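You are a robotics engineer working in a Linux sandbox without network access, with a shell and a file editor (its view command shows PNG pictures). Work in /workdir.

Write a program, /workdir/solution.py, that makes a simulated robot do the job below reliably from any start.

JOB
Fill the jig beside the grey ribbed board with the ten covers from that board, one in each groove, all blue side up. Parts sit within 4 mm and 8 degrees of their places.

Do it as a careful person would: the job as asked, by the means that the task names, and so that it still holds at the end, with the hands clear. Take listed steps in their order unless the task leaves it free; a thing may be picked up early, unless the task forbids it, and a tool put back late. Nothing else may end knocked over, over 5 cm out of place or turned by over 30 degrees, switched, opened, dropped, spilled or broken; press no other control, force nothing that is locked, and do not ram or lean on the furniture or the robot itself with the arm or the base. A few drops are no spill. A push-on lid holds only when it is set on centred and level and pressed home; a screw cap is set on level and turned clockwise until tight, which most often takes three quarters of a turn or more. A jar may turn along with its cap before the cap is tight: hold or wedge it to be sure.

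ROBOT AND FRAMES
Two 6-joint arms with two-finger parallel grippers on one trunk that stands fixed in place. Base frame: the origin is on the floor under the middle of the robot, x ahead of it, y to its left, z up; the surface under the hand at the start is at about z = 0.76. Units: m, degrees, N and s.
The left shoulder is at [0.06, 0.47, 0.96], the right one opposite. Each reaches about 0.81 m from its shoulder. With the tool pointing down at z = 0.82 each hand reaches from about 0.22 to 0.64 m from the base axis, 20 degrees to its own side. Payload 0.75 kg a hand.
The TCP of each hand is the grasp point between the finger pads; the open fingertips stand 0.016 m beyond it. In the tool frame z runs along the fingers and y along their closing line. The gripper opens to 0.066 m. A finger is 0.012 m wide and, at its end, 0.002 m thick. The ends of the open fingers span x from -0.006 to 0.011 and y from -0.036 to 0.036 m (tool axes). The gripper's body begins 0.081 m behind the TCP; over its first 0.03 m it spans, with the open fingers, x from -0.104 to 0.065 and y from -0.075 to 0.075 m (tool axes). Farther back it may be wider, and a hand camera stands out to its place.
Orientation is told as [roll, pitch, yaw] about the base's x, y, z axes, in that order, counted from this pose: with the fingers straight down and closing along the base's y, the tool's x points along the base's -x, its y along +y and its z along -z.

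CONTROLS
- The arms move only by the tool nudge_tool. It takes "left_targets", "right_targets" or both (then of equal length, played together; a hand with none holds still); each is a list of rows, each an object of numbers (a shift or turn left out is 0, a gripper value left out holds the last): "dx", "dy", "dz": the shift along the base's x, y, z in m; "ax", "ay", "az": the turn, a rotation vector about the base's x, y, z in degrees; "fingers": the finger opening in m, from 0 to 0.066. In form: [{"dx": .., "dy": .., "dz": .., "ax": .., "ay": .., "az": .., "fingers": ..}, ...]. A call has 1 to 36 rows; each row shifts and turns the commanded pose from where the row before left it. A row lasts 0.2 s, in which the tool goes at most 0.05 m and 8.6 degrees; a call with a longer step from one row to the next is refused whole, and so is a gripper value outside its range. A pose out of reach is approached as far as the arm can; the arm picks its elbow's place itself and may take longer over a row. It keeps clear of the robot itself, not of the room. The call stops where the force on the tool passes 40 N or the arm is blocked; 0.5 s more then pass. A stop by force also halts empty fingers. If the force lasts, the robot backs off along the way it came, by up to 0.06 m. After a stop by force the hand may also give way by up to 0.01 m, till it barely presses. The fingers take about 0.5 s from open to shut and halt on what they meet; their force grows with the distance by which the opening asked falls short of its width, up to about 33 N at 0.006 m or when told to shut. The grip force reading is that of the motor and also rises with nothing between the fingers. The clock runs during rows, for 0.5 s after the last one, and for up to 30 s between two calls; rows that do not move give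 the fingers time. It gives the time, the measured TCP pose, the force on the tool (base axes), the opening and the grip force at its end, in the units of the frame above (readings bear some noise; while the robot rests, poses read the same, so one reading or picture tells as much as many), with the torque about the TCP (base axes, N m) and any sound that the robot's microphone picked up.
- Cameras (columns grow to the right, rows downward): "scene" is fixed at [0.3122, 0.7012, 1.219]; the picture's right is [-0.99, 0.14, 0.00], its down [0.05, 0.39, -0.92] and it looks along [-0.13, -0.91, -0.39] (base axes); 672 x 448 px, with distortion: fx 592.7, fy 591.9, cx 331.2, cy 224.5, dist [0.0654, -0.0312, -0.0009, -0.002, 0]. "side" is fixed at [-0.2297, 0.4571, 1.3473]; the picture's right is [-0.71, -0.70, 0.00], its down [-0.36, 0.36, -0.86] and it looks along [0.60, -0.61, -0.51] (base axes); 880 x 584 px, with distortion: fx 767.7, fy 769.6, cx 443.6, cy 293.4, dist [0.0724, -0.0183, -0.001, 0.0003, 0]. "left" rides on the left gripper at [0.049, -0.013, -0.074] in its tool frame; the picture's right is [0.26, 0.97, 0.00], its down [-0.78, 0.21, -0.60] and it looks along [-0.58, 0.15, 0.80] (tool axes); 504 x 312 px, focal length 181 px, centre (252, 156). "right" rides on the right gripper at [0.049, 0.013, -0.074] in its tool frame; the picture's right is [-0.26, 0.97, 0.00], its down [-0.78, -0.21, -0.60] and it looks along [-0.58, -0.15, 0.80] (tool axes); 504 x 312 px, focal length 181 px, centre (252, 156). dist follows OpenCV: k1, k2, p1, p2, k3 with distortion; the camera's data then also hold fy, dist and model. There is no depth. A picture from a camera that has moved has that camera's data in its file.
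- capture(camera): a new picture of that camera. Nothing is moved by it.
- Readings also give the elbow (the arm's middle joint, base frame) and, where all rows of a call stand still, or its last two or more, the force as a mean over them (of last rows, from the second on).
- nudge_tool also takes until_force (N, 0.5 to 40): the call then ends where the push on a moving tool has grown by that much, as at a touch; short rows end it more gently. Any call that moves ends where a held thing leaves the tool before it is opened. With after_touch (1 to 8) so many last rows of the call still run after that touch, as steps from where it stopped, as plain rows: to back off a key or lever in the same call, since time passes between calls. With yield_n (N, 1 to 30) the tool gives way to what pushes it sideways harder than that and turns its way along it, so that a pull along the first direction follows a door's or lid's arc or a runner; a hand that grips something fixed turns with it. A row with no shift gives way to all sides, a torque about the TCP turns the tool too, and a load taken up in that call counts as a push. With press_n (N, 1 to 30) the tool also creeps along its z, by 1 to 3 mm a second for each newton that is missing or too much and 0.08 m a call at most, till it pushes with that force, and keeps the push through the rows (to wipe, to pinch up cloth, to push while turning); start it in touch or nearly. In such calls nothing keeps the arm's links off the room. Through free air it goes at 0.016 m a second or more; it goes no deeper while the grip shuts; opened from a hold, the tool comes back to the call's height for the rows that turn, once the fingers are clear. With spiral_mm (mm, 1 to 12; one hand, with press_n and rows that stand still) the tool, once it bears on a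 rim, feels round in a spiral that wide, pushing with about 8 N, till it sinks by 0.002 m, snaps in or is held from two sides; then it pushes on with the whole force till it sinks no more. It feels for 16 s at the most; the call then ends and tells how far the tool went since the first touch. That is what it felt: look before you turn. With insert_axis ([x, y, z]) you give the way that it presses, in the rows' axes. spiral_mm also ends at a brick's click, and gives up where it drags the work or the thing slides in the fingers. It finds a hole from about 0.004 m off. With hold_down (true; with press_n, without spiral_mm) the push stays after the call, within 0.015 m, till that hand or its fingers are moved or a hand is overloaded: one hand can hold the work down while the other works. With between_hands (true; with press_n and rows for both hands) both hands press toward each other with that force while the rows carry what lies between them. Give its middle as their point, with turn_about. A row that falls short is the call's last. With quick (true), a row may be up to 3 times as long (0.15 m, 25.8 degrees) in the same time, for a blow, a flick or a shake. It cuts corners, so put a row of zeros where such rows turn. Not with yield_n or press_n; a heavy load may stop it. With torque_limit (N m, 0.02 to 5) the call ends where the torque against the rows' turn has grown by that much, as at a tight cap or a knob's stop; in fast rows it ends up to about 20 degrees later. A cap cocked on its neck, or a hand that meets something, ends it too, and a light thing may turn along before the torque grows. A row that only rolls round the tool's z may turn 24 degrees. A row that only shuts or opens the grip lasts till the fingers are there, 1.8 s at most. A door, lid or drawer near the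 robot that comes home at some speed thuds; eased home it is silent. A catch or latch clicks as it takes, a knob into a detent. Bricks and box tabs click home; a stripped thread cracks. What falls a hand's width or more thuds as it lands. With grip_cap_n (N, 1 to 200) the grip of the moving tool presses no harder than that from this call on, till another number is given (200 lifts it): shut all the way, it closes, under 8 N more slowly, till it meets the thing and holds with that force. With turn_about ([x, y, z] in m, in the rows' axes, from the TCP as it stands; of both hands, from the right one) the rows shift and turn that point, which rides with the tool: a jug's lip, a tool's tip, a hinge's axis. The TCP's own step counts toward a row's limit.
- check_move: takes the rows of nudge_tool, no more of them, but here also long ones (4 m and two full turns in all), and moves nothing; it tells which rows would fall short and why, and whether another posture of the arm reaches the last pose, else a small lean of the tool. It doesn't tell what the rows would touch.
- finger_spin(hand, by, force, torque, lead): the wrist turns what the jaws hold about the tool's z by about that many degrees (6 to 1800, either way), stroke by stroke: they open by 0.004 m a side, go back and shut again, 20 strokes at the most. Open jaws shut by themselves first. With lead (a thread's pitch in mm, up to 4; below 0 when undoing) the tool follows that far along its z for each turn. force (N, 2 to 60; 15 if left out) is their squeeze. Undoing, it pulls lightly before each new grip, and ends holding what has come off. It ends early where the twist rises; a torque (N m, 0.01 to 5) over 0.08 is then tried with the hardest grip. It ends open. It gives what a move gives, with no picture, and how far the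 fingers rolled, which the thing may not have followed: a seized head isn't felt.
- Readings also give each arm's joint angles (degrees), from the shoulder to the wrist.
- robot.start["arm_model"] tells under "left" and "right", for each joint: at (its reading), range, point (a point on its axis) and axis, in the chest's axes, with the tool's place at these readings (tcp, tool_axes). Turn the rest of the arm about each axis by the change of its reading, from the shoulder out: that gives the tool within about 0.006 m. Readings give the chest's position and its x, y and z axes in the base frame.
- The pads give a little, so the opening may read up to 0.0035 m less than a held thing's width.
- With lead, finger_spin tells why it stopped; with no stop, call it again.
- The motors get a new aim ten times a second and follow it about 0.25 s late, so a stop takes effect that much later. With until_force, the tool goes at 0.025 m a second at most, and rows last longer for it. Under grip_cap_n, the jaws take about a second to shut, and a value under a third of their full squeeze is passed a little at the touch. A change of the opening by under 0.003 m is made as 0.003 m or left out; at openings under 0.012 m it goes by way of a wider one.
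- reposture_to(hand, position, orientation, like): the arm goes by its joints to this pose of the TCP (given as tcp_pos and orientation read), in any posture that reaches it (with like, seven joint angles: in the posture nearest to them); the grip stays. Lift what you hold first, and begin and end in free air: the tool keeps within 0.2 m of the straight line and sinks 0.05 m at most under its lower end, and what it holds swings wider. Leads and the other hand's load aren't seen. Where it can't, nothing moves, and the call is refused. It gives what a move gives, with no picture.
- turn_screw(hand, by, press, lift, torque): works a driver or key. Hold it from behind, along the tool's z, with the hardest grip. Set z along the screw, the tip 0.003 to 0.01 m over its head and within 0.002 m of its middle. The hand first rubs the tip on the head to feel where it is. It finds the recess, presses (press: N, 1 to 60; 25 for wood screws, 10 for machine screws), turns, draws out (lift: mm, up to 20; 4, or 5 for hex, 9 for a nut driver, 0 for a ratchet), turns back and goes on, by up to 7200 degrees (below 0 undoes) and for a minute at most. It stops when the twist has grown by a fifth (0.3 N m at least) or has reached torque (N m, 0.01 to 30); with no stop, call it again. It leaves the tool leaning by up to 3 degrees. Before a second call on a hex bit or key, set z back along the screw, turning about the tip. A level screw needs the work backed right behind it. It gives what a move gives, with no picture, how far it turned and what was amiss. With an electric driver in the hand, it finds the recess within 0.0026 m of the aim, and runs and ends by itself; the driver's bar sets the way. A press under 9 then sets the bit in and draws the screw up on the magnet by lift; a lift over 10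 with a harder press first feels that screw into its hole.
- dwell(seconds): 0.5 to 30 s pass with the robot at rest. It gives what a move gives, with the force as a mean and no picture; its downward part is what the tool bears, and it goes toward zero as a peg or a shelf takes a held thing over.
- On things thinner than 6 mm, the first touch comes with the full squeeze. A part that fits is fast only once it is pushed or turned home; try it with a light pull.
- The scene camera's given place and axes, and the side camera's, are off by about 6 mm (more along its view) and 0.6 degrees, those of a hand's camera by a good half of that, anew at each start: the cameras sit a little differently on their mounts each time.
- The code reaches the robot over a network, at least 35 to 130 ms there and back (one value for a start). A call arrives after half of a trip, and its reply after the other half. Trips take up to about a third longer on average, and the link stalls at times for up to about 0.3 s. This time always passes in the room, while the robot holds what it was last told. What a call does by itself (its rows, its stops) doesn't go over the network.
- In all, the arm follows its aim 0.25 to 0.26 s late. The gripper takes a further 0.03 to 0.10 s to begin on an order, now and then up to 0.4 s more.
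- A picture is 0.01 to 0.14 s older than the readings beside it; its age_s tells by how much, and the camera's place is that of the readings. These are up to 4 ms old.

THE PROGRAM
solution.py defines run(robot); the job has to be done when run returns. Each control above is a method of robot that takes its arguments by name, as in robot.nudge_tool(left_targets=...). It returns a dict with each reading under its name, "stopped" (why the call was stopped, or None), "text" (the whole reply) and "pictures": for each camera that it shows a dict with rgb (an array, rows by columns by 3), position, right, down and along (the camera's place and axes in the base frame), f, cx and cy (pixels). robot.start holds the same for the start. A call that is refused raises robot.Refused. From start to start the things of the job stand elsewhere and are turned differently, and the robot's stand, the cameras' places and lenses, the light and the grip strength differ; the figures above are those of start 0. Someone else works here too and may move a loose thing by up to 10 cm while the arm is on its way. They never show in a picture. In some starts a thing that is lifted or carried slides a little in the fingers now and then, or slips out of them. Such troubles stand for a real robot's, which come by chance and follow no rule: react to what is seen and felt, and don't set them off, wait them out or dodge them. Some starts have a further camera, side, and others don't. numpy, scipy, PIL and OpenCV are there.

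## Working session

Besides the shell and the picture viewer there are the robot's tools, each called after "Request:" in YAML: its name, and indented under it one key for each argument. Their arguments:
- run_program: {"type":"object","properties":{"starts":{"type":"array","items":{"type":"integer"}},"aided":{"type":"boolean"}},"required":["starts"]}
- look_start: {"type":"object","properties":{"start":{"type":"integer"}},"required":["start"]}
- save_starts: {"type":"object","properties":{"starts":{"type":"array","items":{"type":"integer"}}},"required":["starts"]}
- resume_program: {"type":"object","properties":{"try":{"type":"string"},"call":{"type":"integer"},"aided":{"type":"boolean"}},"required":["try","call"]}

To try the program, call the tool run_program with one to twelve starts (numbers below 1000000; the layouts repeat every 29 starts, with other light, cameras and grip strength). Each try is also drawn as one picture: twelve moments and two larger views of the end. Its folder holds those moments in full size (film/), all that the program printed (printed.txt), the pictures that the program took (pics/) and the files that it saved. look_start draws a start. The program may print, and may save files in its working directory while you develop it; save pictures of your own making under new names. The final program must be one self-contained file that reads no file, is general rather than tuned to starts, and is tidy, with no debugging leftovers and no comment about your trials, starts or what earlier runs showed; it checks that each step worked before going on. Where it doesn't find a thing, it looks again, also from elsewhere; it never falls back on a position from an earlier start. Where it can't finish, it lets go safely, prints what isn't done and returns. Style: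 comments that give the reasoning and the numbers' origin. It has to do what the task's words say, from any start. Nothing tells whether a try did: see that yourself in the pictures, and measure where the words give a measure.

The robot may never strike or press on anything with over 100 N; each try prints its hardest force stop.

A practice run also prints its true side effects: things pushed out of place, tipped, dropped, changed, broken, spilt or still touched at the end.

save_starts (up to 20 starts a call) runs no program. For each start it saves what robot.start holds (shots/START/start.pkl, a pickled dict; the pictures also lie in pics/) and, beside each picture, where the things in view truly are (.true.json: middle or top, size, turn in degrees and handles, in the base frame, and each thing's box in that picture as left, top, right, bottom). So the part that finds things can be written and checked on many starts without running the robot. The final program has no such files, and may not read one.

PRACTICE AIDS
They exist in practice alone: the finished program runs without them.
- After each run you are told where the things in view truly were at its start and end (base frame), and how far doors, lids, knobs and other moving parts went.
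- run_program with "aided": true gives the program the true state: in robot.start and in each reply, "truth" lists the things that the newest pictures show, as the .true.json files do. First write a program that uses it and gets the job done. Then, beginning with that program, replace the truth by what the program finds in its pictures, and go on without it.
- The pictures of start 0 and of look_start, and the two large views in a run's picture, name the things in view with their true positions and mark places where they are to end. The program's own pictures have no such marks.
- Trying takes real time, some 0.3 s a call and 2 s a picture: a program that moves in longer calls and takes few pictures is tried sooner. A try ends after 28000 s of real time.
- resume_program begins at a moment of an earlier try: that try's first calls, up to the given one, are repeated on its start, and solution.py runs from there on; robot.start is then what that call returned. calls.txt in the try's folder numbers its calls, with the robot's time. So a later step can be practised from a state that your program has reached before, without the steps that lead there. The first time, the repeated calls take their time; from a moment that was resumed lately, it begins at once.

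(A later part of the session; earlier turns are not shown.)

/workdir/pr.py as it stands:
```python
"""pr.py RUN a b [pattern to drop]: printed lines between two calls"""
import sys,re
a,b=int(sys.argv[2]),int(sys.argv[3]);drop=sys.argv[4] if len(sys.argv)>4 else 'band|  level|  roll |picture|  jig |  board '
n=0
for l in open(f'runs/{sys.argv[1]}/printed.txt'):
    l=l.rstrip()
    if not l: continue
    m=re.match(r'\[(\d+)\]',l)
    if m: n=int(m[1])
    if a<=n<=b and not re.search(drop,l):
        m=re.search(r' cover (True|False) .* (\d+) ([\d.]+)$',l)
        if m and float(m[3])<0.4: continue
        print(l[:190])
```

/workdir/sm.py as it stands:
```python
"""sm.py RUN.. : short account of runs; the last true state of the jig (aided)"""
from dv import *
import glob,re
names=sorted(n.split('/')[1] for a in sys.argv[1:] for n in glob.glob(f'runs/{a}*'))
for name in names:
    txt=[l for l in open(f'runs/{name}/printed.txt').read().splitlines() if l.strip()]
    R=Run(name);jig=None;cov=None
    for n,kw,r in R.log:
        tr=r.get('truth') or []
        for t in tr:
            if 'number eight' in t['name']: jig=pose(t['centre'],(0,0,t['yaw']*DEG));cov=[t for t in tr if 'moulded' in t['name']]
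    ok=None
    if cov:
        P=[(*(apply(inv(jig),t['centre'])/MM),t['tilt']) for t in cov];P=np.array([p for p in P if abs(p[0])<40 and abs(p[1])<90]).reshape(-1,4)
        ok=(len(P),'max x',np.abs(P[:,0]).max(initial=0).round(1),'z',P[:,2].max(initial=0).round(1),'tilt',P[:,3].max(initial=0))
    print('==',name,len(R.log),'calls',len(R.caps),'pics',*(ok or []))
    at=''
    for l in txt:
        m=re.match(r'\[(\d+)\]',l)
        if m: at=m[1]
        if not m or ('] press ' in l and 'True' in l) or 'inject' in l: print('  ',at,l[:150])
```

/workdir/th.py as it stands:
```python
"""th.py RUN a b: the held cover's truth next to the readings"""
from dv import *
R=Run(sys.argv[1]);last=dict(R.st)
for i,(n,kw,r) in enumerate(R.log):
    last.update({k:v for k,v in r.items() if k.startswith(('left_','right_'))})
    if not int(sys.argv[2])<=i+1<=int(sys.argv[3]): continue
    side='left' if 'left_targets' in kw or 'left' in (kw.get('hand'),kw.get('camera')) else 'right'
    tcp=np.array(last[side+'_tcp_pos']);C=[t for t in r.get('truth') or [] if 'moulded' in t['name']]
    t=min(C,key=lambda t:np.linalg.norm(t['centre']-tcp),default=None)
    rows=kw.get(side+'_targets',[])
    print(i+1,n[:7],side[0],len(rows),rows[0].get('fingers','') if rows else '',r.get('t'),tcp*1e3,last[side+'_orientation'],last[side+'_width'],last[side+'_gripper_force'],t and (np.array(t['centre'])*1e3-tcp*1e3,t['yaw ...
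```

Request:
run_program:
  starts: [61,62,63,64,65,66,67,68]
  aided: true

```text
start 61: the program ran to its end; ended at 1304 s after 531 calls; force stops 0; side effects: none; picture: runs/032_start61/film.png
truly, at the start (base frame, m): grooved jig number eight middle [0.369, -0.178, 0.768], turned 84.0 degrees; moulded cover middle [0.283, 0.142, 0.773], turned -94.0 degrees; moulded cover middle [0.273, 0.068, 0.773], turned -93.0 degrees; moulded cover middle [0.321, 0.138, 0.773], turned -100.0 degrees; moulded cover middle [0.311, 0.062, 0.773], turned -96.0 degrees; moulded cover middle [0.36, 0.135, 0.773], turned -96.0 degrees; moulded cover middle [0.35, 0.056, 0.773], turned -92.0 degrees; moulded cover middle [0.399, 0.129, 0.773], turned -98.0 degrees; moulded cover middle [0.389, 0.051, 0.773], turned -91.0 degrees; moulded cover middle [0.437, 0.122, 0.773], turned -104.0 degrees; moulded cover middle [0.427, 0.045, 0.773], turned -102.0 degrees; ribbed board middle [0.355, 0.095, 0.765], turned -97.0 degrees; hand roller middle [0.51, 0.063, 0.772], turned -90.0 degrees; plastic cover middle [0.498, 0.28, 0.776], turned -90.0 degrees; press lever middle [0.609, -0.22, 1.078], turned to -0.0 degrees (shut 0.0, open 80.0); roller wheel middle [0.51, 0.0, 0.775], turned to 0.4 degrees (shut 0.0, open 360.0)
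truly, at the end (base frame, m): grooved jig number eight middle [0.369, -0.178, 0.768], turned 85.0 degrees; moulded cover middle [0.362, -0.176, 0.776], turned -95.0 degrees; moulded cover middle [0.303, -0.171, 0.776], turned -96.0 degrees; moulded cover middle [0.391, -0.182, 0.776], turned -96.0 degrees; moulded cover middle [0.421, -0.183, 0.776], turned -95.0 degrees; moulded cover middle [0.377, -0.176, 0.776], turned -95.0 degrees; moulded cover middle [0.318, -0.173, 0.776], turned 84.0 degrees; moulded cover middle [0.436, -0.184, 0.776], turned -95.0 degrees; moulded cover middle [0.333, -0.173, 0.776], turned -96.0 degrees; moulded cover middle [0.406, -0.181, 0.776], turned -95.0 degrees; moulded cover middle [0.348, -0.174, 0.776], turned -96.0 degrees; press lever middle [0.609, -0.22, 1.078], turned to -0.0 degrees (shut 0.0, open 80.0); plastic cover middle [0.498, 0.28, 0.776], turned -90.0 degrees; plastic cover middle [0.513, 0.281, 0.776], turned -90.0 degrees; plastic cover middle [0.528, 0.281, 0.776], turned -90.0 degrees; plastic cover middle [0.543, 0.281, 0.776], turned -90.0 degrees
truly, parts that move: press lever turns from 0 (shut) to 80 (open) degrees: -0 at the start, -0 to -0 on the way, -0 at the end; roller wheel turns from 0 (shut) to 360 (open) degrees: 0.4 at the start, 0.4 to 0.4 on the way, 0.4 at the end; press ram slides from 0 (shut) to 28 (open) mm: 0 at the start, 0 to 0 on the way, 0 at the end; clear key slides from 0 (shut) to 2 (open) mm: -0 at the start, -0 to -0 on the way, -0 at the end; plus-one key slides from 0 (shut) to 2 (open) mm: -0 at the start, -0 to -0 on the way, -0 at the end

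start 62: the program ran to its end; ended at 779 s after 335 calls; force stops 0; side effects: none; picture: runs/032_start62/film.png
truly, at the start (base frame, m): grooved jig number eight middle [0.37, -0.08, 0.768], turned -90.0 degrees; moulded cover middle [0.283, 0.103, 0.773], turned -91.0 degrees; moulded cover middle [0.277, 0.028, 0.773], turned -90.0 degrees; moulded cover middle [0.322, 0.1, 0.773], turned -97.0 degrees; moulded cover middle [0.316, 0.024, 0.773], turned -93.0 degrees; moulded cover middle [0.361, 0.099, 0.773], turned -93.0 degrees; moulded cover middle [0.355, 0.019, 0.773], turned -90.0 degrees; moulded cover middle [0.4, 0.096, 0.773], turned -96.0 degrees; moulded cover middle [0.394, 0.017, 0.773], turned -88.0 degrees; moulded cover middle [0.439, 0.09, 0.773], turned -101.0 degrees; moulded cover middle [0.432, 0.013, 0.773], turned -100.0 degrees; ribbed board middle [0.358, 0.059, 0.765], turned -95.0 degrees; press lever middle [0.609, -0.22, 1.078], turned to -0.0 degrees (shut 0.0, open 80.0); hand roller middle [0.51, 0.063, 0.772], turned -90.0 degrees; roller wheel middle [0.51, 0.0, 0.775], turned to 0.4 degrees (shut 0.0, open 360.0); press ram middle [0.62, -0.18, 0.875], slid to 0.0 (shut 0.0, open 0.028)
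truly, at the end (base frame, m): grooved jig number eight middle [0.37, -0.08, 0.768], turned -90.0 degrees; moulded cover middle [0.348, -0.08, 0.776], turned -89.0 degrees; moulded cover middle [0.304, -0.079, 0.776], turned -90.0 degrees; moulded cover middle [0.363, -0.081, 0.776], turned -90.0 degrees; moulded cover middle [0.437, -0.08, 0.776], turned -90.0 degrees; moulded cover middle [0.393, -0.08, 0.776], turned -90.0 degrees; moulded cover middle [0.318, -0.08, 0.776], turned -89.0 degrees; moulded cover middle [0.421, -0.081, 0.776], turned -90.0 degrees; moulded cover middle [0.333, -0.081, 0.776], turned -90.0 degrees; moulded cover middle [0.407, -0.08, 0.776], turned -90.0 degrees; moulded cover middle [0.378, -0.08, 0.776], turned -90.0 degrees; plastic cover middle [0.499, 0.444, 0.776], turned -94.0 degrees; plastic cover middle [0.498, 0.28, 0.776], turned -90.0 degrees; plastic cover middle [0.513, 0.442, 0.776], turned -94.0 degrees; press lever middle [0.609, -0.22, 1.078], turned to -0.0 degrees (shut 0.0, open 80.0); plastic cover middle [0.513, 0.281, 0.776], turned -90.0 degrees
truly, parts that move: press lever turns from 0 (shut) to 80 (open) degrees: -0 at the start, -0 to -0 on the way, -0 at the end; roller wheel turns from 0 (shut) to 360 (open) degrees: 0.4 at the start, 0.4 to 0.4 on the way, 0.4 at the end; press ram slides from 0 (shut) to 28 (open) mm: 0 at the start, 0 to 0 on the way, 0 at the end; clear key slides from 0 (shut) to 2 (open) mm: -0 at the start, -0 to -0 on the way, -0 at the end; plus-one key slides from 0 (shut) to 2 (open) mm: -0 at the start, -0 to -0 on the way, -0 at the end

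start 63: the program ran to its end; ended at 1195 s after 490 calls; force stops 0; side effects: none; picture: runs/032_start63/film.png
truly, at the start (base frame, m): grooved jig number eight middle [0.35, -0.16, 0.768], turned 110.0 degrees; moulded cover middle [0.282, 0.142, 0.773], turned -92.0 degrees; moulded cover middle [0.275, 0.068, 0.773], turned -91.0 degrees; moulded cover middle [0.321, 0.139, 0.773], turned -97.0 degrees; moulded cover middle [0.314, 0.062, 0.773], turned -94.0 degrees; moulded cover middle [0.36, 0.137, 0.773], turned -94.0 degrees; moulded cover middle [0.352, 0.058, 0.773], turned -90.0 degrees; moulded cover middle [0.398, 0.134, 0.773], turned -96.0 degrees; moulded cover middle [0.391, 0.055, 0.773], turned -89.0 degrees; moulded cover middle [0.437, 0.128, 0.773], turned -101.0 degrees; moulded cover middle [0.43, 0.051, 0.773], turned -100.0 degrees; ribbed board middle [0.356, 0.098, 0.765], turned -95.0 degrees; hand roller middle [0.51, 0.062, 0.772], turned -90.0 degrees; plastic cover middle [0.498, 0.28, 0.776], turned -90.0 degrees; plastic cover middle [0.513, 0.281, 0.776], turned -90.0 degrees; plastic cover middle [0.528, 0.28, 0.776], turned -90.0 degrees
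truly, at the end (base frame, m): grooved jig number eight middle [0.35, -0.16, 0.768], turned 111.0 degrees; moulded cover middle [0.343, -0.163, 0.776], turned -70.0 degrees; moulded cover middle [0.288, -0.183, 0.776], turned -69.0 degrees; moulded cover middle [0.357, -0.157, 0.776], turned -70.0 degrees; moulded cover middle [0.412, -0.136, 0.776], turned -70.0 degrees; moulded cover middle [0.371, -0.152, 0.776], turned -69.0 degrees; moulded cover middle [0.302, -0.179, 0.776], turned -69.0 degrees; moulded cover middle [0.398, -0.141, 0.776], turned -69.0 degrees; moulded cover middle [0.316, -0.173, 0.776], turned -69.0 degrees; moulded cover middle [0.385, -0.147, 0.776], turned 110.0 degrees; moulded cover middle [0.33, -0.168, 0.776], turned 111.0 degrees; plastic cover middle [0.499, 0.444, 0.776], turned -94.0 degrees; plastic cover middle [0.513, 0.442, 0.776], turned -94.0 degrees; plastic cover middle [0.498, 0.28, 0.776], turned -90.0 degrees; press lever middle [0.609, -0.22, 1.078], turned to -0.0 degrees (shut 0.0, open 80.0); plastic cover middle [0.528, 0.441, 0.776], turned -94.0 degrees
truly, parts that move: roller wheel turns from 0 (shut) to 360 (open) degrees: 0.4 at the start, 0.4 to 0.4 on the way, 0.4 at the end; press lever turns from 0 (shut) to 80 (open) degrees: -0 at the start, -0 to -0 on the way, -0 at the end; press ram slides from 0 (shut) to 28 (open) mm: 0 at the start, 0 to 0 on the way, 0 at the end; clear key slides from 0 (shut) to 2 (open) mm: -0 at the start, -0 to -0 on the way, -0 at the end; plus-one key slides from 0 (shut) to 2 (open) mm: -0 at the start, -0 to -0 on the way, -0 at the end

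start 64: the program ran to its end; ended at 4844 s after 1839 calls; force stops 0; side effects: none; picture: runs/032_start64/film.png
truly, at the start (base frame, m): grooved jig number eight middle [0.315, -0.113, 0.768], turned -51.0 degrees; moulded cover middle [0.293, 0.115, 0.773], turned -86.0 degrees; moulded cover middle [0.293, 0.041, 0.773], turned -85.0 degrees; moulded cover middle [0.332, 0.116, 0.773], turned -91.0 degrees; moulded cover middle [0.333, 0.04, 0.773], turned -88.0 degrees; moulded cover middle [0.371, 0.119, 0.773], turned -88.0 degrees; moulded cover middle [0.372, 0.039, 0.773], turned -84.0 degrees; moulded cover middle [0.41, 0.119, 0.773], turned -90.0 degrees; moulded cover middle [0.411, 0.04, 0.773], turned -83.0 degrees; moulded cover middle [0.449, 0.117, 0.773], turned -95.0 degrees; moulded cover middle [0.45, 0.04, 0.773], turned -94.0 degrees; press lever middle [0.609, -0.22, 1.078], turned to -0.0 degrees (shut 0.0, open 80.0); ribbed board middle [0.371, 0.079, 0.765], turned -89.0 degrees; press ram middle [0.62, -0.18, 0.875], slid to 0.0 (shut 0.0, open 0.028); hand roller middle [0.51, 0.062, 0.772], turned -90.0 degrees; roller wheel middle [0.51, 0.0, 0.775], turned to 0.4 degrees (shut 0.0, open 360.0)
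truly, at the end (base frame, m): grooved jig number eight middle [0.315, -0.114, 0.768], turned -52.0 degrees; moulded cover middle [0.368, -0.073, 0.776], turned -51.0 degrees; moulded cover middle [0.264, -0.156, 0.776], turned -52.0 degrees; moulded cover middle [0.321, -0.109, 0.776], turned 129.0 degrees; moulded cover middle [0.309, -0.119, 0.776], turned -52.0 degrees; moulded cover middle [0.358, -0.083, 0.776], turned -52.0 degrees; moulded cover middle [0.275, -0.146, 0.776], turned -52.0 degrees; moulded cover middle [0.401, 0.126, 0.766], turned 8.0 degrees; moulded cover middle [0.286, -0.136, 0.776], turned -52.0 degrees; moulded cover middle [0.299, -0.129, 0.776], turned -51.0 degrees; moulded cover middle [0.333, -0.101, 0.776], turned -51.0 degrees; plastic cover middle [0.498, 0.28, 0.776], turned -90.0 degrees; press lever middle [0.609, -0.22, 1.078], turned to -0.0 degrees (shut 0.0, open 80.0); plastic cover middle [0.513, 0.281, 0.776], turned -90.0 degrees; plastic cover middle [0.528, 0.28, 0.776], turned -90.0 degrees; plastic cover middle [0.543, 0.28, 0.776], turned -90.0 degrees
truly, parts that move: press lever turns from 0 (shut) to 80 (open) degrees: -0 at the start, -0 to -0 on the way, -0 at the end; press ram slides from 0 (shut) to 28 (open) mm: 0 at the start, 0 to 0 on the way, 0 at the end; roller wheel turns from 0 (shut) to 360 (open) degrees: 0.4 at the start, 0.4 to 0.4 on the way, 0.4 at the end; clear key slides from 0 (shut) to 2 (open) mm: -0 at the start, -0 to -0 on the way, -0 at the end; plus-one key slides from 0 (shut) to 2 (open) mm: -0 at the start, -0 to -0 on the way, -0 at the end

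start 65: the program ran to its end; ended at 1011 s after 386 calls; force stops 0; side effects: none; picture: runs/032_start65/film.png
truly, at the start (base frame, m): grooved jig number eight middle [0.352, -0.125, 0.768], turned -14.0 degrees; moulded cover middle [0.267, 0.106, 0.773], turned -89.0 degrees; moulded cover middle [0.264, 0.031, 0.773], turned -88.0 degrees; moulded cover middle [0.306, 0.104, 0.773], turned -95.0 degrees; moulded cover middle [0.303, 0.028, 0.773], turned -91.0 degrees; moulded cover middle [0.345, 0.105, 0.773], turned -91.0 degrees; moulded cover middle [0.342, 0.025, 0.773], turned -87.0 degrees; moulded cover middle [0.384, 0.103, 0.773], turned -93.0 degrees; moulded cover middle [0.381, 0.024, 0.773], turned -86.0 degrees; moulded cover middle [0.423, 0.099, 0.773], turned -99.0 degrees; moulded cover middle [0.42, 0.022, 0.773], turned -97.0 degrees; press lever middle [0.609, -0.22, 1.078], turned to -0.0 degrees (shut 0.0, open 80.0); press ram middle [0.62, -0.18, 0.875], slid to 0.0 (shut 0.0, open 0.028); ribbed board middle [0.344, 0.065, 0.765], turned -92.0 degrees; roller wheel middle [0.51, 0.0, 0.775], turned to 0.4 degrees (shut 0.0, open 360.0); hand roller middle [0.51, 0.062, 0.772], turned -90.0 degrees
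truly, at the end (base frame, m): grooved jig number eight middle [0.352, -0.125, 0.768], turned -14.0 degrees; moulded cover middle [0.346, -0.146, 0.776], turned 165.0 degrees; moulded cover middle [0.336, -0.189, 0.776], turned 166.0 degrees; moulded cover middle [0.369, -0.061, 0.776], turned -14.0 degrees; moulded cover middle [0.361, -0.089, 0.776], turned 166.0 degrees; moulded cover middle [0.365, -0.074, 0.776], turned -14.0 degrees; moulded cover middle [0.338, -0.175, 0.776], turned 166.0 degrees; moulded cover middle [0.357, -0.103, 0.776], turned 166.0 degrees; moulded cover middle [0.343, -0.161, 0.776], turned 166.0 degrees; moulded cover middle [0.354, -0.118, 0.776], turned -14.0 degrees; moulded cover middle [0.35, -0.132, 0.776], turned 165.0 degrees; plastic cover middle [0.499, 0.444, 0.776], turned -94.0 degrees; plastic cover middle [0.513, 0.442, 0.776], turned -94.0 degrees; plastic cover middle [0.498, 0.28, 0.776], turned -90.0 degrees; press lever middle [0.609, -0.22, 1.078], turned to -0.0 degrees (shut 0.0, open 80.0); plastic cover middle [0.528, 0.441, 0.776], turned -94.0 degrees
truly, parts that move: press lever turns from 0 (shut) to 80 (open) degrees: -0 at the start, -0 to -0 on the way, -0 at the end; press ram slides from 0 (shut) to 28 (open) mm: 0 at the start, 0 to 0 on the way, 0 at the end; roller wheel turns from 0 (shut) to 360 (open) degrees: 0.4 at the start, 0.4 to 0.4 on the way, 0.4 at the end; clear key slides from 0 (shut) to 2 (open) mm: -0 at the start, -0 to -0 on the way, -0 at the end; plus-one key slides from 0 (shut) to 2 (open) mm: -0 at the start, -0 to -0 on the way, -0 at the end

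start 66: the program ran to its end; ended at 2891 s after 1099 calls; force stops 0; side effects: none; picture: runs/032_start66/film.png
truly, at the start (base frame, m): grooved jig number eight middle [0.345, -0.155, 0.768], turned 75.0 degrees; moulded cover middle [0.261, 0.072, 0.773], turned -93.0 degrees; moulded cover middle [0.252, -0.002, 0.773], turned -92.0 degrees; moulded cover middle [0.299, 0.068, 0.773], turned -99.0 degrees; moulded cover middle [0.29, -0.009, 0.773], turned -95.0 degrees; moulded cover middle [0.338, 0.065, 0.773], turned -95.0 degrees; moulded cover middle [0.329, -0.014, 0.773], turned -92.0 degrees; moulded cover middle [0.377, 0.06, 0.773], turned -98.0 degrees; moulded cover middle [0.368, -0.018, 0.773], turned -90.0 degrees; moulded cover middle [0.416, 0.054, 0.773], turned -103.0 degrees; moulded cover middle [0.407, -0.023, 0.773], turned -102.0 degrees; ribbed board middle [0.334, 0.026, 0.765], turned -97.0 degrees; hand roller middle [0.51, 0.012, 0.772], turned -90.0 degrees; roller wheel middle [0.51, -0.05, 0.775], turned to 0.4 degrees (shut 0.0, open 360.0); plastic cover middle [0.498, 0.23, 0.776], turned -90.0 degrees; press lever middle [0.609, -0.27, 1.078], turned to -0.0 degrees (shut 0.0, open 80.0)
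truly, at the end (base frame, m): grooved jig number eight middle [0.344, -0.158, 0.768], turned 72.0 degrees; moulded cover middle [0.408, -0.178, 0.776], turned 73.0 degrees; moulded cover middle [0.322, -0.151, 0.776], turned -107.0 degrees; moulded cover middle [0.28, -0.138, 0.776], turned -108.0 degrees; moulded cover middle [0.294, -0.143, 0.776], turned 72.0 degrees; moulded cover middle [0.364, -0.165, 0.776], turned -108.0 degrees; moulded cover middle [0.337, -0.153, 0.776], turned -107.0 degrees; moulded cover middle [0.392, -0.174, 0.776], turned 72.0 degrees; moulded cover middle [0.379, -0.169, 0.776], turned -108.0 degrees; moulded cover middle [0.308, -0.147, 0.776], turned -107.0 degrees; moulded cover middle [0.35, -0.16, 0.776], turned -107.0 degrees; press lever middle [0.609, -0.27, 1.078], turned to -0.0 degrees (shut 0.0, open 80.0); plastic cover middle [0.499, 0.394, 0.776], turned -94.0 degrees; plastic cover middle [0.513, 0.392, 0.776], turned -94.0 degrees; plastic cover middle [0.528, 0.391, 0.776], turned -94.0 degrees; plastic cover middle [0.543, 0.393, 0.776], turned -94.0 degrees
truly, parts that move: roller wheel turns from 0 (shut) to 360 (open) degrees: 0.4 at the start, 0.4 to 0.4 on the way, 0.4 at the end; press lever turns from 0 (shut) to 80 (open) degrees: -0 at the start, -0 to -0 on the way, -0 at the end; press ram slides from 0 (shut) to 28 (open) mm: 0 at the start, 0 to 0 on the way, 0 at the end; clear key slides from 0 (shut) to 2 (open) mm: -0 at the start, -0 to -0 on the way, -0 at the end; plus-one key slides from 0 (shut) to 2 (open) mm: -0 at the start, -0 to -0 on the way, -0 at the end

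start 67: the program ran to its end; ended at 1612 s after 610 calls; force stops 0; side effects: none; picture: runs/032_start67/film.png
truly, at the start (base frame, m): grooved jig number eight middle [0.382, -0.2, 0.768], turned -176.0 degrees; moulded cover middle [0.286, 0.09, 0.773], turned -87.0 degrees; moulded cover middle [0.285, 0.015, 0.773], turned -86.0 degrees; moulded cover middle [0.325, 0.09, 0.773], turned -93.0 degrees; moulded cover middle [0.324, 0.013, 0.773], turned -89.0 degrees; moulded cover middle [0.364, 0.091, 0.773], turned -89.0 degrees; moulded cover middle [0.363, 0.012, 0.773], turned -86.0 degrees; moulded cover middle [0.403, 0.091, 0.773], turned -92.0 degrees; moulded cover middle [0.402, 0.012, 0.773], turned -84.0 degrees; moulded cover middle [0.442, 0.088, 0.773], turned -97.0 degrees; moulded cover middle [0.441, 0.011, 0.773], turned -95.0 degrees; ribbed board middle [0.363, 0.052, 0.765], turned -91.0 degrees; press lever middle [0.609, -0.27, 1.078], turned to -0.0 degrees (shut 0.0, open 80.0); hand roller middle [0.51, 0.013, 0.772], turned -90.0 degrees; plastic cover middle [0.498, 0.23, 0.776], turned -90.0 degrees; press ram middle [0.62, -0.23, 0.875], slid to 0.0 (shut 0.0, open 0.028)
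truly, at the end (base frame, m): grooved jig number eight middle [0.382, -0.2, 0.768], turned -176.0 degrees; moulded cover middle [0.384, -0.236, 0.776], turned -176.0 degrees; moulded cover middle [0.378, -0.133, 0.776], turned 3.0 degrees; moulded cover middle [0.384, -0.222, 0.776], turned -176.0 degrees; moulded cover middle [0.378, -0.148, 0.776], turned -177.0 degrees; moulded cover middle [0.383, -0.192, 0.776], turned -176.0 degrees; moulded cover middle [0.387, -0.267, 0.776], turned -177.0 degrees; moulded cover middle [0.38, -0.163, 0.776], turned -176.0 degrees; moulded cover middle [0.385, -0.252, 0.776], turned -176.0 degrees; moulded cover middle [0.381, -0.178, 0.776], turned 3.0 degrees; moulded cover middle [0.382, -0.207, 0.776], turned -177.0 degrees; press lever middle [0.609, -0.27, 1.078], turned to -0.0 degrees (shut 0.0, open 80.0); plastic cover middle [0.499, 0.394, 0.776], turned -94.0 degrees; plastic cover middle [0.513, 0.392, 0.776], turned -94.0 degrees; plastic cover middle [0.528, 0.391, 0.776], turned -94.0 degrees; plastic cover middle [0.543, 0.393, 0.776], turned -94.0 degrees
truly, parts that move: press lever turns from 0 (shut) to 80 (open) degrees: -0 at the start, -0 to -0 on the way, -0 at the end; press ram slides from 0 (shut) to 28 (open) mm: 0 at the start, 0 to 0 on the way, 0 at the end; roller wheel turns from 0 (shut) to 360 (open) degrees: 0.4 at the start, 0.4 to 0.4 on the way, 0.4 at the end; clear key slides from 0 (shut) to 2 (open) mm: -0 at the start, -0 to -0 on the way, -0 at the end; plus-one key slides from 0 (shut) to 2 (open) mm: -0 at the start, -0 to -0 on the way, -0 at the end

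start 68: the program ran to its end; ended at 1024 s after 528 calls; force stops 0; side effects: cr cover3 is still touched; picture: runs/032_start68/film.png
truly, at the start (base frame, m): grooved jig number eight middle [0.341, -0.124, 0.768], turned -127.0 degrees; moulded cover middle [0.25, 0.098, 0.773], turned -72.0 degrees; moulded cover middle [0.268, 0.026, 0.773], turned -71.0 degrees; moulded cover middle [0.287, 0.108, 0.773], turned -78.0 degrees; moulded cover middle [0.307, 0.034, 0.773], turned -74.0 degrees; moulded cover middle [0.325, 0.12, 0.773], turned -74.0 degrees; moulded cover middle [0.345, 0.043, 0.773], turned -70.0 degrees; moulded cover middle [0.362, 0.13, 0.773], turned -76.0 degrees; moulded cover middle [0.382, 0.053, 0.773], turned -69.0 degrees; moulded cover middle [0.401, 0.137, 0.773], turned -82.0 degrees; moulded cover middle [0.42, 0.062, 0.773], turned -80.0 degrees; ribbed board middle [0.335, 0.082, 0.765], turned -75.0 degrees; press lever middle [0.609, -0.22, 1.078], turned to -0.0 degrees (shut 0.0, open 80.0); hand roller middle [0.51, 0.062, 0.772], turned -90.0 degrees; plastic cover middle [0.498, 0.28, 0.776], turned -90.0 degrees; press ram middle [0.62, -0.18, 0.875], slid to 0.0 (shut 0.0, open 0.028)
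truly, at the end (base frame, m): grooved jig number eight middle [0.341, -0.124, 0.768], turned -127.0 degrees; moulded cover middle [0.336, -0.119, 0.776], turned 53.0 degrees; moulded cover middle [0.324, -0.11, 0.776], turned 53.0 degrees; moulded cover middle [0.287, -0.084, 0.776], turned 54.0 degrees; moulded cover middle [0.104, -0.126, 0.843], turned 3.0 degrees; moulded cover middle [0.36, -0.136, 0.776], turned 53.0 degrees; moulded cover middle [0.311, -0.102, 0.776], turned 54.0 degrees; moulded cover middle [0.383, -0.154, 0.776], turned 53.0 degrees; moulded cover middle [0.347, -0.128, 0.776], turned 53.0 degrees; moulded cover middle [0.3, -0.093, 0.776], turned -126.0 degrees; moulded cover middle [0.371, -0.145, 0.776], turned -127.0 degrees; ribbed board middle [0.335, 0.081, 0.765], turned -75.0 degrees; plastic cover middle [0.498, 0.28, 0.776], turned -90.0 degrees; plastic cover middle [0.499, 0.444, 0.776], turned -94.0 degrees; left-hand length of amber tape middle [0.718, 0.34, 1.161], its own corners [[0.718, 0.355, 1.066], [0.718, 0.325, 1.066], [0.718, 0.325, 1.256], [0.718, 0.355, 1.256]], 2% lying open; plastic cover middle [0.513, 0.281, 0.776], turned -90.0 degrees
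truly, parts that move: press lever turns from 0 (shut) to 80 (open) degrees: -0 at the start, -0 to -0 on the way, -0 at the end; press ram slides from 0 (shut) to 28 (open) mm: 0 at the start, 0 to 0 on the way, 0 at the end; roller wheel turns from 0 (shut) to 360 (open) degrees: 0.4 at the start, 0.4 to 0.4 on the way, 0.4 at the end; clear key slides from 0 (shut) to 2 (open) mm: -0 at the start, -0 to -0 on the way, -0 at the end; plus-one key slides from 0 (shut) to 2 (open) mm: -0 at the start, -0 to -0 on the way, -0 at the end
```

```bash
cd /workdir; python3 sm.py 032 | cut -c1-170 | awk '{k=$0; sub(/^ *[0-9]+ /,"",k); if(k==p){c++} else {if(c) print "      (x" c+1 ")"; c=0; print}; p=k}'
```

```text
== 032_start61 531 calls 150 pics 10 max x 2.7 z 8.0 tilt 0.0
   35 Setback: the right hand has lost its cover.
      (x2)
   414 [414] press 6 True
   432 [432] press 6 True
   449 [449] press 6 True
   489 [489] press 5 True
   530 All ten covers lie in the jig, blue side up.
   530 cpu 66.60158059
== 032_start62 335 calls 98 pics 10 max x 1.0 z 8.0 tilt 0.0
   334 All ten covers lie in the jig, blue side up.
   334 cpu 38.697208788
== 032_start63 490 calls 133 pics 10 max x 0.7 z 8.0 tilt 0.0
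   90 Setback: the right hand has lost its cover.
      (x2)
   489 All ten covers lie in the jig, blue side up.
   489 cpu 57.382356335
== 032_start64 1839 calls 431 pics 9 max x 2.0 z 8.0 tilt 0.0
   74 Setback: the left hand has lost its cover.
      (x2)
   172 Setback: a cover isn't where it was.
      (x2)
   273 Setback: the fingers don't close on a cover.
   349 Setback: the left hand has lost its cover.
   448 Setback: the fingers don't close on a cover.
   545 Setback: the left hand has lost its cover.
   585 Setback: the fingers don't close on a cover.
      (x32)
   1831 Not done: groove 8 has no cover with its blue side up.
   1831 cpu 245.415904654
== 032_start65 386 calls 107 pics 10 max x 1.5 z 8.0 tilt 0.0
   385 All ten covers lie in the jig, blue side up.
   385 cpu 43.518817926
== 032_start66 1099 calls 280 pics 10 max x 2.6 z 8.0 tilt 0.0
   23 Setback: the cover has rolled on edge in the right hand.
   97 Setback: the right hand has lost its cover.
      (x2)
   172 Setback: a cover isn't where it was.
      (x4)
   263 Setback: a pose is out of the left arm's reach.
   285 Setback: a cover isn't where it was.
   303 Setback: a pose is out of the left arm's reach.
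   343 Setback: the hand doesn't get above the cover.
   375 Setback: the fingers don't close on a cover.
   418 Setback: a cover may not lie level in its groove.
   433 [433] press 3 True
   529 Setback: the right hand has lost its cover.
   546 [546] press 6 True
   581 Setback: the fingers don't close on a cover.
      (x3)
   803 Setback: the right hand has lost its cover.
   826 Setback: the right arm fell short: stopped in row 1 (right hand): the held thing left the tool; the commanded pose is now the measured one.
   946 Setback: the right hand has lost its cover.
   1098 All ten covers lie in the jig, blue side up.
   1098 cpu 127.26668971
== 032_start67 610 calls 168 pics 10 max x 1.6 z 8.0 tilt 0.0
   18 Setback: the right hand has lost its cover.
      (x2)
   236 Setback: the cover has rolled on edge in the right hand.
   348 Setback: the right arm fell short: stopped in row 1 (left hand): the held thing left the tool; the commanded pose is now the measured one.
   348 Setback: the cover has rolled on edge in the left hand.
   390 Setback: the right hand has lost its cover.
   423 Setback: the left arm fell short: stopped in row 3 (left hand): the held thing left the tool; the commanded pose is now the measured one.
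   453 Setback: the left hand has lost its cover.
   477 Setback: a cover isn't where it was.
   609 All ten covers lie in the jig, blue side up.
   609 cpu 74.432638129
== 032_start68 528 calls 78 pics 9 max x 1.9 z 8.0 tilt 0.0
   282 Setback: the right arm fell short: out of reach.
      (x50)
   502 Not done: groove 1 has no cover with its blue side up; the right hand isn't clear of the work.
   502 cpu 34.03793245
```

```bash
cd /workdir && python3 pr.py 032_start68 255 300 'XXXX' | cut -c1-230; python3 th.py 032_start68 274 292
```

```text
[255]   picture 70 left
[255]    held [-0.4 -0.2 -0.4  0.   0.1 -0.1] tip in cover [ 5.6  0.2 -4.2] 28 0.9 [0.3 0.2 0.8 1.  1.7 0.5]
[255] turn over left
[257]      band left [-1.   0.5  0.1 -1.8  2.7 -0.9] [-1.7 10.   3.8 -2.9 -1.6  0.7]
[258]   picture 71 left
[258]    held [-0.2 -0.7 -0.6 -0.   1.1  0.3] tip in cover [ 5.5  0.7 -3.9] 28 0.93 [0.3 0.2 0.9 1.  2.  0.5]
[260]      band right [ 2.3 -2.2 -3.3  1.7 -2.8 -0.2] [ 2.6 12.   5.3  1.6 -4.4 -0.2]
[261]      band right [ 0.4  2.9  1.2  0.5  2.5 -0.7] [ 4.2 10.5  3.   2.7 -6.3 -0.4]
[261]    settle 0 [-1.1  2.6 -0.4]
[262]   picture 72 right
[262]   face [-18.   -9.9  -5.5   0.    2.2   2.5] 46 0.79 [0.3 0.3 1.6 2.9 3.6 0.8]
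[263]      band right [-0.7 -0.1  1.1 -1.5 -1.7  1.9] [ 4.4 11.7  3.5  3.  -5.4 -0.7]
[263]    settle 0 [ 0.2  1.3 -0.7]
[264]   picture 73 right
[264]   face [-0.9  1.2 -0.   0.5  0.7 -0.1] 49 0.84 [0.2 0.2 1.3 2.7 2.1 0.4]
[265]      band right [ 0.1  3.2 -2.3  0.9  0.7  0.3] [ 4.1 11.6  3.9  2.3 -6.   0.1]
[265]    settle 0 [0.3 1.7 0.6]
[266]      band right [-1.9  2.1  0.9 -2.9  1.8 -0.5] [ 4.1 12.9  3.   2.7 -5.8  0.2]
[266]    settle 1 [ 0.4  2.7 -1.3]
[267]      band right [ 0.4 -0.1 -0.5 -0.1 -1.2  2.4] [ 3.4 13.7  3.4  1.5 -5.  -0. ]
[267]    settle 2 [-0.1  0.   0.3]
[272]   picture 74 right
[272]    held [-0.3 -0.5 -2.5  0.2 -6.4  0.3] tip in cover [12.9  0.4 -9.3] 35 1.0 [0.2 0.2 0.8 1.  1.8 0.4]
[272] put right [272.9  25.9 771. ]
[274]      band right [ 0.4  2.9  1.3 -0.9 -4.6 -1.3] [ 2.3 12.7 -0.4 -0.3  2.7  3.9]
[275]   picture 75 right
[275]    held [ 0.3  0.5 -0.3 -0.1  0.1 -0.2] tip in cover [12.7 -0.1 -9.1] 31 0.89 [0.2 0.2 0.9 1.  1.9 0.4]
[277]      band right [-0.8  3.7 -2.1  1.3  2.4 -1.2] [ 2.5 14.7  0.5 -0.9 -0.5  3. ]
[278]   picture 76 right
[278]    held [-0.2  0.4 -0.7 -0.  -1.3 -0.7] tip in cover [12.9  0.2 -8.9] 30 0.88 [0.3 0.2 0.8 1.  2.1 0.5]
[278]    level 63 0.78 turn [ 0.  -0.3] rise 0.0 tilt [ 0.3 -0.9] lift 0.9 doubt [2.4 0.8]
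[278]   board [ 326.3 -187.1  771. ] -35.2
[278] put right [ 250.3 -228.9  771. ]
[279]      band right [ 1.6 -4.2  0.6 -4.6 -0.9  8.7] [ 2.  17.3 -1.  -0.   1.2  2.1]
[280]   picture 77 right
[280]    held [-0.1  0.5 -0.4 -0.1  1.6 -0.6] tip in cover [13.2 -0.  -8.6] 33 0.94 [0.2 0.2 0.8 1.  1.8 0.4]
[281]      band right [ 0.5 -0.7 -0.1  2.   0.5 -1.9] [ 3.1 14.4 -0.6 -3.2  0.5  8.2]
[282]   picture 78 right
[282]    held [-0.4  0.4 -2.  -0.  -0.3 -0.6] tip in cover [13.3  0.1 -7.4] 33 0.92 [0.2 0.2 0.8 1.  2.1 0.5]
[282]    level 66 0.86 turn [-0. -0.] rise 0.0 tilt [ 0.3 -0.9] lift 0.9 doubt [3.5 2.2]
[282]   board [124.5 -28.9 771. ] 1.0
[282] put right [  87.9 -107.6  771. ]
Setback: the right arm fell short: out of reach.
[287] put right [  87.9 -107.6  771. ]
Setback: the right arm fell short: out of reach.
[292] put right [  87.9 -107.6  771. ]
Setback: the right arm fell short: out of reach.
[297] put right [  87.9 -107.6  771. ]
Setback: the right arm fell short: out of reach.
274 nudge_t r 2  697.9 [277.5   8.8 803.2] [-0.8, 6.2, -77.3] 0.0126 9.0 (array([-4.5, 19.2, -8.2]), 102.0, 4) 
275 capture r 0  None [277.5   8.8 803.2] [-0.8, 6.2, -77.3] 0.0126 9.0 (array([-4.5, 19.2, -8.2]), 102.0, 4) 
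276 nudge_t r 36  706.2 [293.7 -12.2 893.2] [0.5, 0.6, 63.0] 0.0126 8.9 (array([ -8.7, -11.8, -11.2]), -118.0, 9) 
277 nudge_t r 2  707.3 [293.2 -13.1 892.9] [0.5, 0.9, 63.0] 0.0126 9.1 (array([ -8.2, -11.9, -10.9]), -118.0, 9) 
278 capture r 0  None [293.2 -13.1 892.9] [0.5, 0.9, 63.0] 0.0126 9.1 (array([ -8.2, -11.9, -10.9]), -118.0, 9) 
279 nudge_t r 27  713.7 [ 236.4 -217.7  808.9] [-0.1, 7.3, 144.9] 0.0126 8.9 (array([12.6, -8.3, -8.9]), -36.0, 5) 
280 capture r 0  None [ 236.4 -217.7  808.9] [-0.1, 7.3, 144.9] 0.0126 8.9 (array([12.6, -8.3, -8.9]), -36.0, 5) 
281 nudge_t r 31  721.1 [ 299.2 -214.8  895.5] [0.6, 0.8, 46.9] 0.0126 9.0 (array([-12.2, -10.2, -11.5]), -134.0, 9) 
282 capture r 0  None [ 299.2 -214.8  895.5] [0.6, 0.8, 46.9] 0.0126 9.0 (array([-12.2, -10.2, -11.5]), -134.0, 9) 
283 nudge_t r 35  725.7 [ 132.1 -136.3  850.3] [-1.5, 4.3, 143.8] 0.0126 9.4 (array([ 11.9,  -7.7, -10.3]), -37.0, 8) 
284 dwell r 0  726.8 [ 131.5 -135.9  850.4] [-1.5, 4.3, 144.0] 0.0126 8.8 (array([ 11.5,  -8.1, -10.4]), -37.0, 8) 
285 repostu l 0  727.7 [ 310.   381.2 1037.2] [1.2, -3.4, -0.2] 0.0445 0.1 (array([ -23. , -465.2, -261.2]), 54.0, 0) 
286 repostu r 0  728.5 [ 132.  -135.8  850.5] [-1.4, 4.4, 144.1] 0.0126 8.8 (array([ 12. ,  -8.2, -10.5]), -36.0, 8) 
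287 nudge_t r 5  730.1 [ 132.6 -138.5  875.2] [-1.1, 4.5, 144.6] 0.0126 9.1 (array([ 12.4,  -7.5, -10.2]), -36.0, 7) 
288 nudge_t r 20  732.4 [  93.1 -123.2  850.2] [0.1, 5.4, 168.8] 0.0126 8.3 (array([14.9, -1.8, -9.2]), -12.0, 6) 
289 dwell r 0  733.5 [  93.  -122.7  850.4] [0.1, 5.4, 168.8] 0.0126 9.7 (array([15. , -1.3, -9.4]), -12.0, 6) 
290 repostu l 0  734.3 [ 310.4  380.8 1039.3] [1.1, -3.6, -0.2] 0.0445 0.0 (array([ -23.4, -464.8, -263.3]), 54.0, 0) 
291 repostu r 0  735.2 [  94.1 -122.4  850.4] [0.1, 5.1, 168.9] 0.0126 9.0 (array([14.9, -1.6, -9.4]), -12.0, 6) 
292 nudge_t r 5  736.8 [  94.9 -125.   875.4] [0.3, 4.9, 169.4] 0.0126 9.2 (array([ 15.1,  -1. , -10.4]), -11.0, 6) 
```

```bash
cd /workdir && python3 pr.py 032_start64 545 660 'band|roll|level' | cut -c1-200
```

```text
[545]   picture 170 left
[545]    held [ 0.5 -0.  -0.2 -0.   0.2 -0.2] tip in cover [ 6.1  0.  -4.2] 30 0.97 [0.3 0.2 0.8 1.  1.4 0.4]
[545] turn over left
Setback: the left hand has lost its cover.
[556]   picture 171 right
[556]   jig [ 315.8 -113.6  776. ] -47.4
[558]   picture 172 right
[558]   jig [ 313.3 -111.9  776. ] -47.0
[560]   picture 173 right
[560]   jig [ 317.6 -115.7  776. ] -47.2
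[563]   picture 174 left
[563]   board [365.   80.2 771. ] -89.5
[563]     cover False [377.9 114.  762.8] -163 57 0.98
[563]     cover False [326.4  40.7 771.1] -88 57 0.98
[565]   picture 175 left
[565]   board [368.6  77.6 771. ] -88.6
[565]     cover False [379.  112.8 767.7] -161 51 0.96
[565]     cover False [329.8  41.7 776.1] -88 20 0.91
[565]     cover False [379.2 112.8 767.7] -161 50 0.94
[565]     cover False [510.1  56.4 760. ] -88 27 0.47
[565]     cover False [489.9 274.6 760.1] -89 40 0.74
[567]   picture 176 left
[567]   board [369.7  76.4 771. ] -88.8
[567]     cover False [332.3  41.4 776. ] -87 58 1.0
[567]     cover False [380.2 112.1 768.2] -161 57 0.98
[567]     cover False [380.1 112.1 768.1] -161 55 0.95
[567]   jig [ 315.4 -113.6  776. ] -50.9
[567]     cover False [490.2 270.1 759.7] -90 40 0.69
[567]     cover False [600.3 246.6 759.7] -4 34 0.61
[569]   picture 177 left
[569]   board [369.   78.7 771. ] -88.1
[569]     cover False [329.7  44.  776.1] -85 24 0.96
[569]     cover False [379.4 114.6 767.5] -160 52 0.9
[569]     cover False [379.4 114.5 767.5] -160 52 0.9
[571]   picture 178 left
[571]   board [367.7  81.4 771. ] -89.4
[571]     cover False [378.9 115.9 767.7] -164 58 1.0
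[571]     cover False [330.1  43.4 775.6] -88 57 0.98
[571]   jig [ 311.1 -110.4  776. ] -51.2
[571]     cover False [341.9 -30.5 760.2] 28 38 0.97
[571]     cover False [505.2  62.7 760. ] -90 27 0.47
[571]     cover False [506.1 102.5 760.1] -93 28 0.48
[573]   picture 179 left
[573]   board [367.1  81.7 771. ] -88.7
[573]     cover False [378.7 116.7 767.7] -163 50 0.86
[573]     cover False [327.3  43.5 776. ] -87 57 0.98
[573]   jig [ 312.9 -110.5  776. ] -50.6
[573]     cover False [341.3 -26.7 765.1] 29 37 0.97
[573]     cover False [426.  -86.3 760. ] -93 55 0.98
[573]  stock 4 6 [(False, array([342., -30., 760.])), (False, array([426., -86., 760.]))]
[573] choose left False [379.5 115.7 762.8] -162 lean 0 effort 106
[575]   picture 180 left
[575]   board [370.6  79.7 771. ] -87.8
[575]     cover False [378.  113.3 763.5] -162 49 0.84
[575]   away [ 1.6  2.  -0.9  0.4  0.2 -0.2]
[576]    settle 0 [-0.5  5.4 -6.7]
[577]    settle 1 [-1.2  4.4 -6.8]
[578]    settle 2 [ 0.2  4.4 -6.7]
[578]   shut 0.0192 [ 0.2  4.4 -6.7]
[582]   picture 181 left
[582]   board [370.9  79.9 771. ] -87.8
[582]     cover False [381.1 115.7 763. ] -167 48 0.92
[582]   away [-4.3 -2.1  0.5 -0.2  0.4  4.7]
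[583]    settle 0 [-0.   5.1 -8. ]
[584]    settle 1 [ 1.1  5.3 -7.9]
[585]    settle 2 [-0.1  4.2 -8. ]
[585]   shut 0.0192 [-0.1  4.2 -6.8]
Setback: the fingers don't close on a cover.
[595]   picture 182 right
[595]   jig [ 315.9 -113.7  776. ] -47.4
[597]   picture 183 right
[597]   jig [ 313. -112.  776.] -46.9
[599]   picture 184 right
[599]   jig [ 317.9 -115.8  776. ] -47.2
[602]   picture 185 left
[602]   board [365.4  80.4 771. ] -89.5
[602]     cover False [377.  115.6 763. ] -168 58 1.0
[602]     cover False [326.8  40.9 771. ] -88 58 1.0
[604]   picture 186 left
[604]   board [368.6  78.9 771. ] -88.7
[604]     cover False [378.6 116.2 767.8] -168 58 1.0
[604]     cover False [329.9  41.9 776.1] -88 33 1.0
[604]     cover False [509.2  59.6 760. ] -89 28 0.48
[606]   picture 187 left
[606]   board [369.5  77.3 771. ] -88.9
[606]     cover False [332.2  41.6 775.8] -87 58 1.0
[606]     cover False [380.2 115.1 767.5] -168 58 1.0
[606]   jig [ 314.7 -113.6  776. ] -51.0
[606]     cover False [506.5 249.8 760. ] 1 28 0.5
[606]     cover False [488.9 283.3 759.8] -89 29 0.5
[606]     cover False [508.1 100.9 760. ] -92 25 0.43
[606]     cover False [508.1  59.6 759.7] -89 26 0.46
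[608]   picture 188 left
[608]   board [369.2  79.2 771. ] -88.2
[608]     cover False [377.3 117.4 767.4] -167 58 1.0
[608]     cover False [329.2  43.9 775.9] -87 58 1.0
[608]     cover False [377.3 117.4 767.4] -167 58 1.0
[608]   jig [ 316.4 -112.1  776. ] -50.0
[608]     cover False [345.3 -29.4 760.3] 24 22 0.96
[610]   picture 189 left
[610]   board [368.1  81.  771. ] -89.5
[610]     cover False [379.3 116.6 767.5] -169 58 1.0
[610]     cover False [330.3  42.8 775.6] -88 58 1.0
[610]   jig [ 312.  -110.3  776. ] -51.5
[610]     cover False [343.7 -27.2 765.3] 28 40 1.0
[610]     cover False [506.8  63.8 760.1] -90 29 0.5
[610]     cover False [507.9 103.1 760.1] -93 27 0.47
[612]   picture 190 left
[612]   board [367.2  82.6 771. ] -88.9
[612]     cover False [376.8 118.1 767.6] -168 58 1.0
[612]     cover False [327.3  43.9 775.9] -88 58 1.0
[612]   jig [ 311.7 -111.   776. ] -50.7
[612]     cover False [340.4 -27.5 765.3] 29 39 1.0
[612]     cover False [424.8 -86.9 760. ] -93 55 0.98
[612]  stock 4 6 [(False, array([345., -29., 760.])), (False, array([425., -87., 760.]))]
[612] choose left False [329.1  42.7 771. ] 92 lean 0 effort 107
[615]   picture 191 left
[615]   board [369.3  81.9 771. ] -88.0
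[615]     cover False [331.6  41.  771. ] 93 58 1.0
[615]   away [-2.1  0.7 -0.4  0.7 -0.1 -1.4]
[616]    settle 0 [ 0.2 -0.3  0.1]
[617]   shut 0.0124 [-0.6  0.2  0.2]
[619]   picture 192 left
[619]    held [ 0.5 -0.1  0.1 -0.  -0.7  0.1] tip in cover [ 9.   0.  -4.4] 33 0.97 [0.2 0.2 0.7 1.  1.4 0.4]
[619] turn over left
[622]   picture 193 left
[622]    held [ 0.5 -0.4 -0.2  0.  -0.1  0.1] tip in cover [ 9.1  0.3 -4. ] 27 0.82 [0.2 0.2 0.8 1.  1.6 0.4]
[625]    settle 0 [-2.5  2.3 -0.7]
[626]   picture 194 right
[626]   face [33.5  5.6  6.6 -0.1  0.8 -2.3] 48 0.83 [1.4 0.2 3.2 2.8 2.3 0.3]
[627]    settle 0 [-1.5  1.6 -0.3]
[628]   picture 195 right
[628]   face [ 0.6 -1.  -3.1  1.6 -0.4 -0.2] 53 0.91 [0.2 0.2 1.3 2.6 1.6 0.3]
[629]    settle 0 [-0.5  2.6 -0.6]
[630]    settle 1 [-0.4  0.8 -1.3]
[635]   picture 196 right
[635]    held [-2.3 -0.5 -1.2  0.1 -0.7  0.3] tip in cover [12.5  0.4 -7.7] 35 1.0 [0.2 0.2 0.8 1.  1.4 0.4]
[635] put right [292.7  41.2 771. ]
[638]   picture 197 right
[638]    held [ 0.1  0.6 -0.4  0.   0.  -0.1] tip in cover [12.4 -0.2 -7.3] 34 0.94 [0.2 0.2 0.8 1.  1.5 0.4]
[638]   board [368.3  85.6 771. ] -85.7
[639]    settle 0 [-1.2 -1.6  1.5]
[640]    settle 1 [ 0.  -0.2 -1.2]
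[641]    settle 2 [ 0.5  0.3 -1. ]
[643] choose right True [293.4  41.9 776. ] -86 lean 0 effort 11
[645]   picture 198 right
[645]   board [368.9  85.9 771. ] -85.6
[645]     cover True [294.6  43.1 776.1] -90 57 0.98
[645]   away [-1.1 -2.  -3.4 -0.5  0.   3.8]
[646]    settle 0 [-0.2  0.8  1.1]
[647]    settle 1 [ 0.8  0.8 -1.4]
[648]    settle 2 [ 0.1 -0.2  1.7]
[649]    settle 3 [-0.3 -0.3  0.4]
[650]   shut 0.0124 [-0.1 -0.3  0.6]
[652]   picture 199 right
[652]    held [ 0.   0.3 -0.7  0.  -1.4 -0.1] tip in cover [ 9.  -0.3 -3.4] 35 0.97 [0.2 0.2 0.8 1.  1.4 0.4]
[652] fill right 4 0
[654]   picture 200 right
[654]    held [-0.2  0.4 -0.2  0.  -0.5 -0.1] tip in cover [ 9.3 -0.4 -3.7] 24 0.67 [0.2 0.2 0.8 1.  1.8 0.4]
[654]   jig [ 315.3 -113.2  776. ] -46.9
[654]   miss [-4.5  1.4 28.5  0.5  1.5 -3.7] fall 7.5
[655]    settle 0 [ 0.1  1.7 -1.4]
[656]    settle 1 [ 0.7  0.6 -0.4]
[657]   picture 201 right
[657]    held [-0.3  0.4  0.4 -0.   1.  -0.2] tip in cover [ 9.5 -0.3 -4.1] 35 0.97 [0.2 0.2 0.8 1.  1.3 0.4]
[657]   jig [ 315.  -113.5  776. ] -46.9
[657]   miss [-0.8  1.   0.5  0.2  1.2 -0.3] fall 7.9
[660]   picture 202 right
[660]   jig [ 315.1 -113.5  776. ] -47.0
[660] choose left False [345.3 -29.4 760.3] -156 lean 0 effort -383
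```

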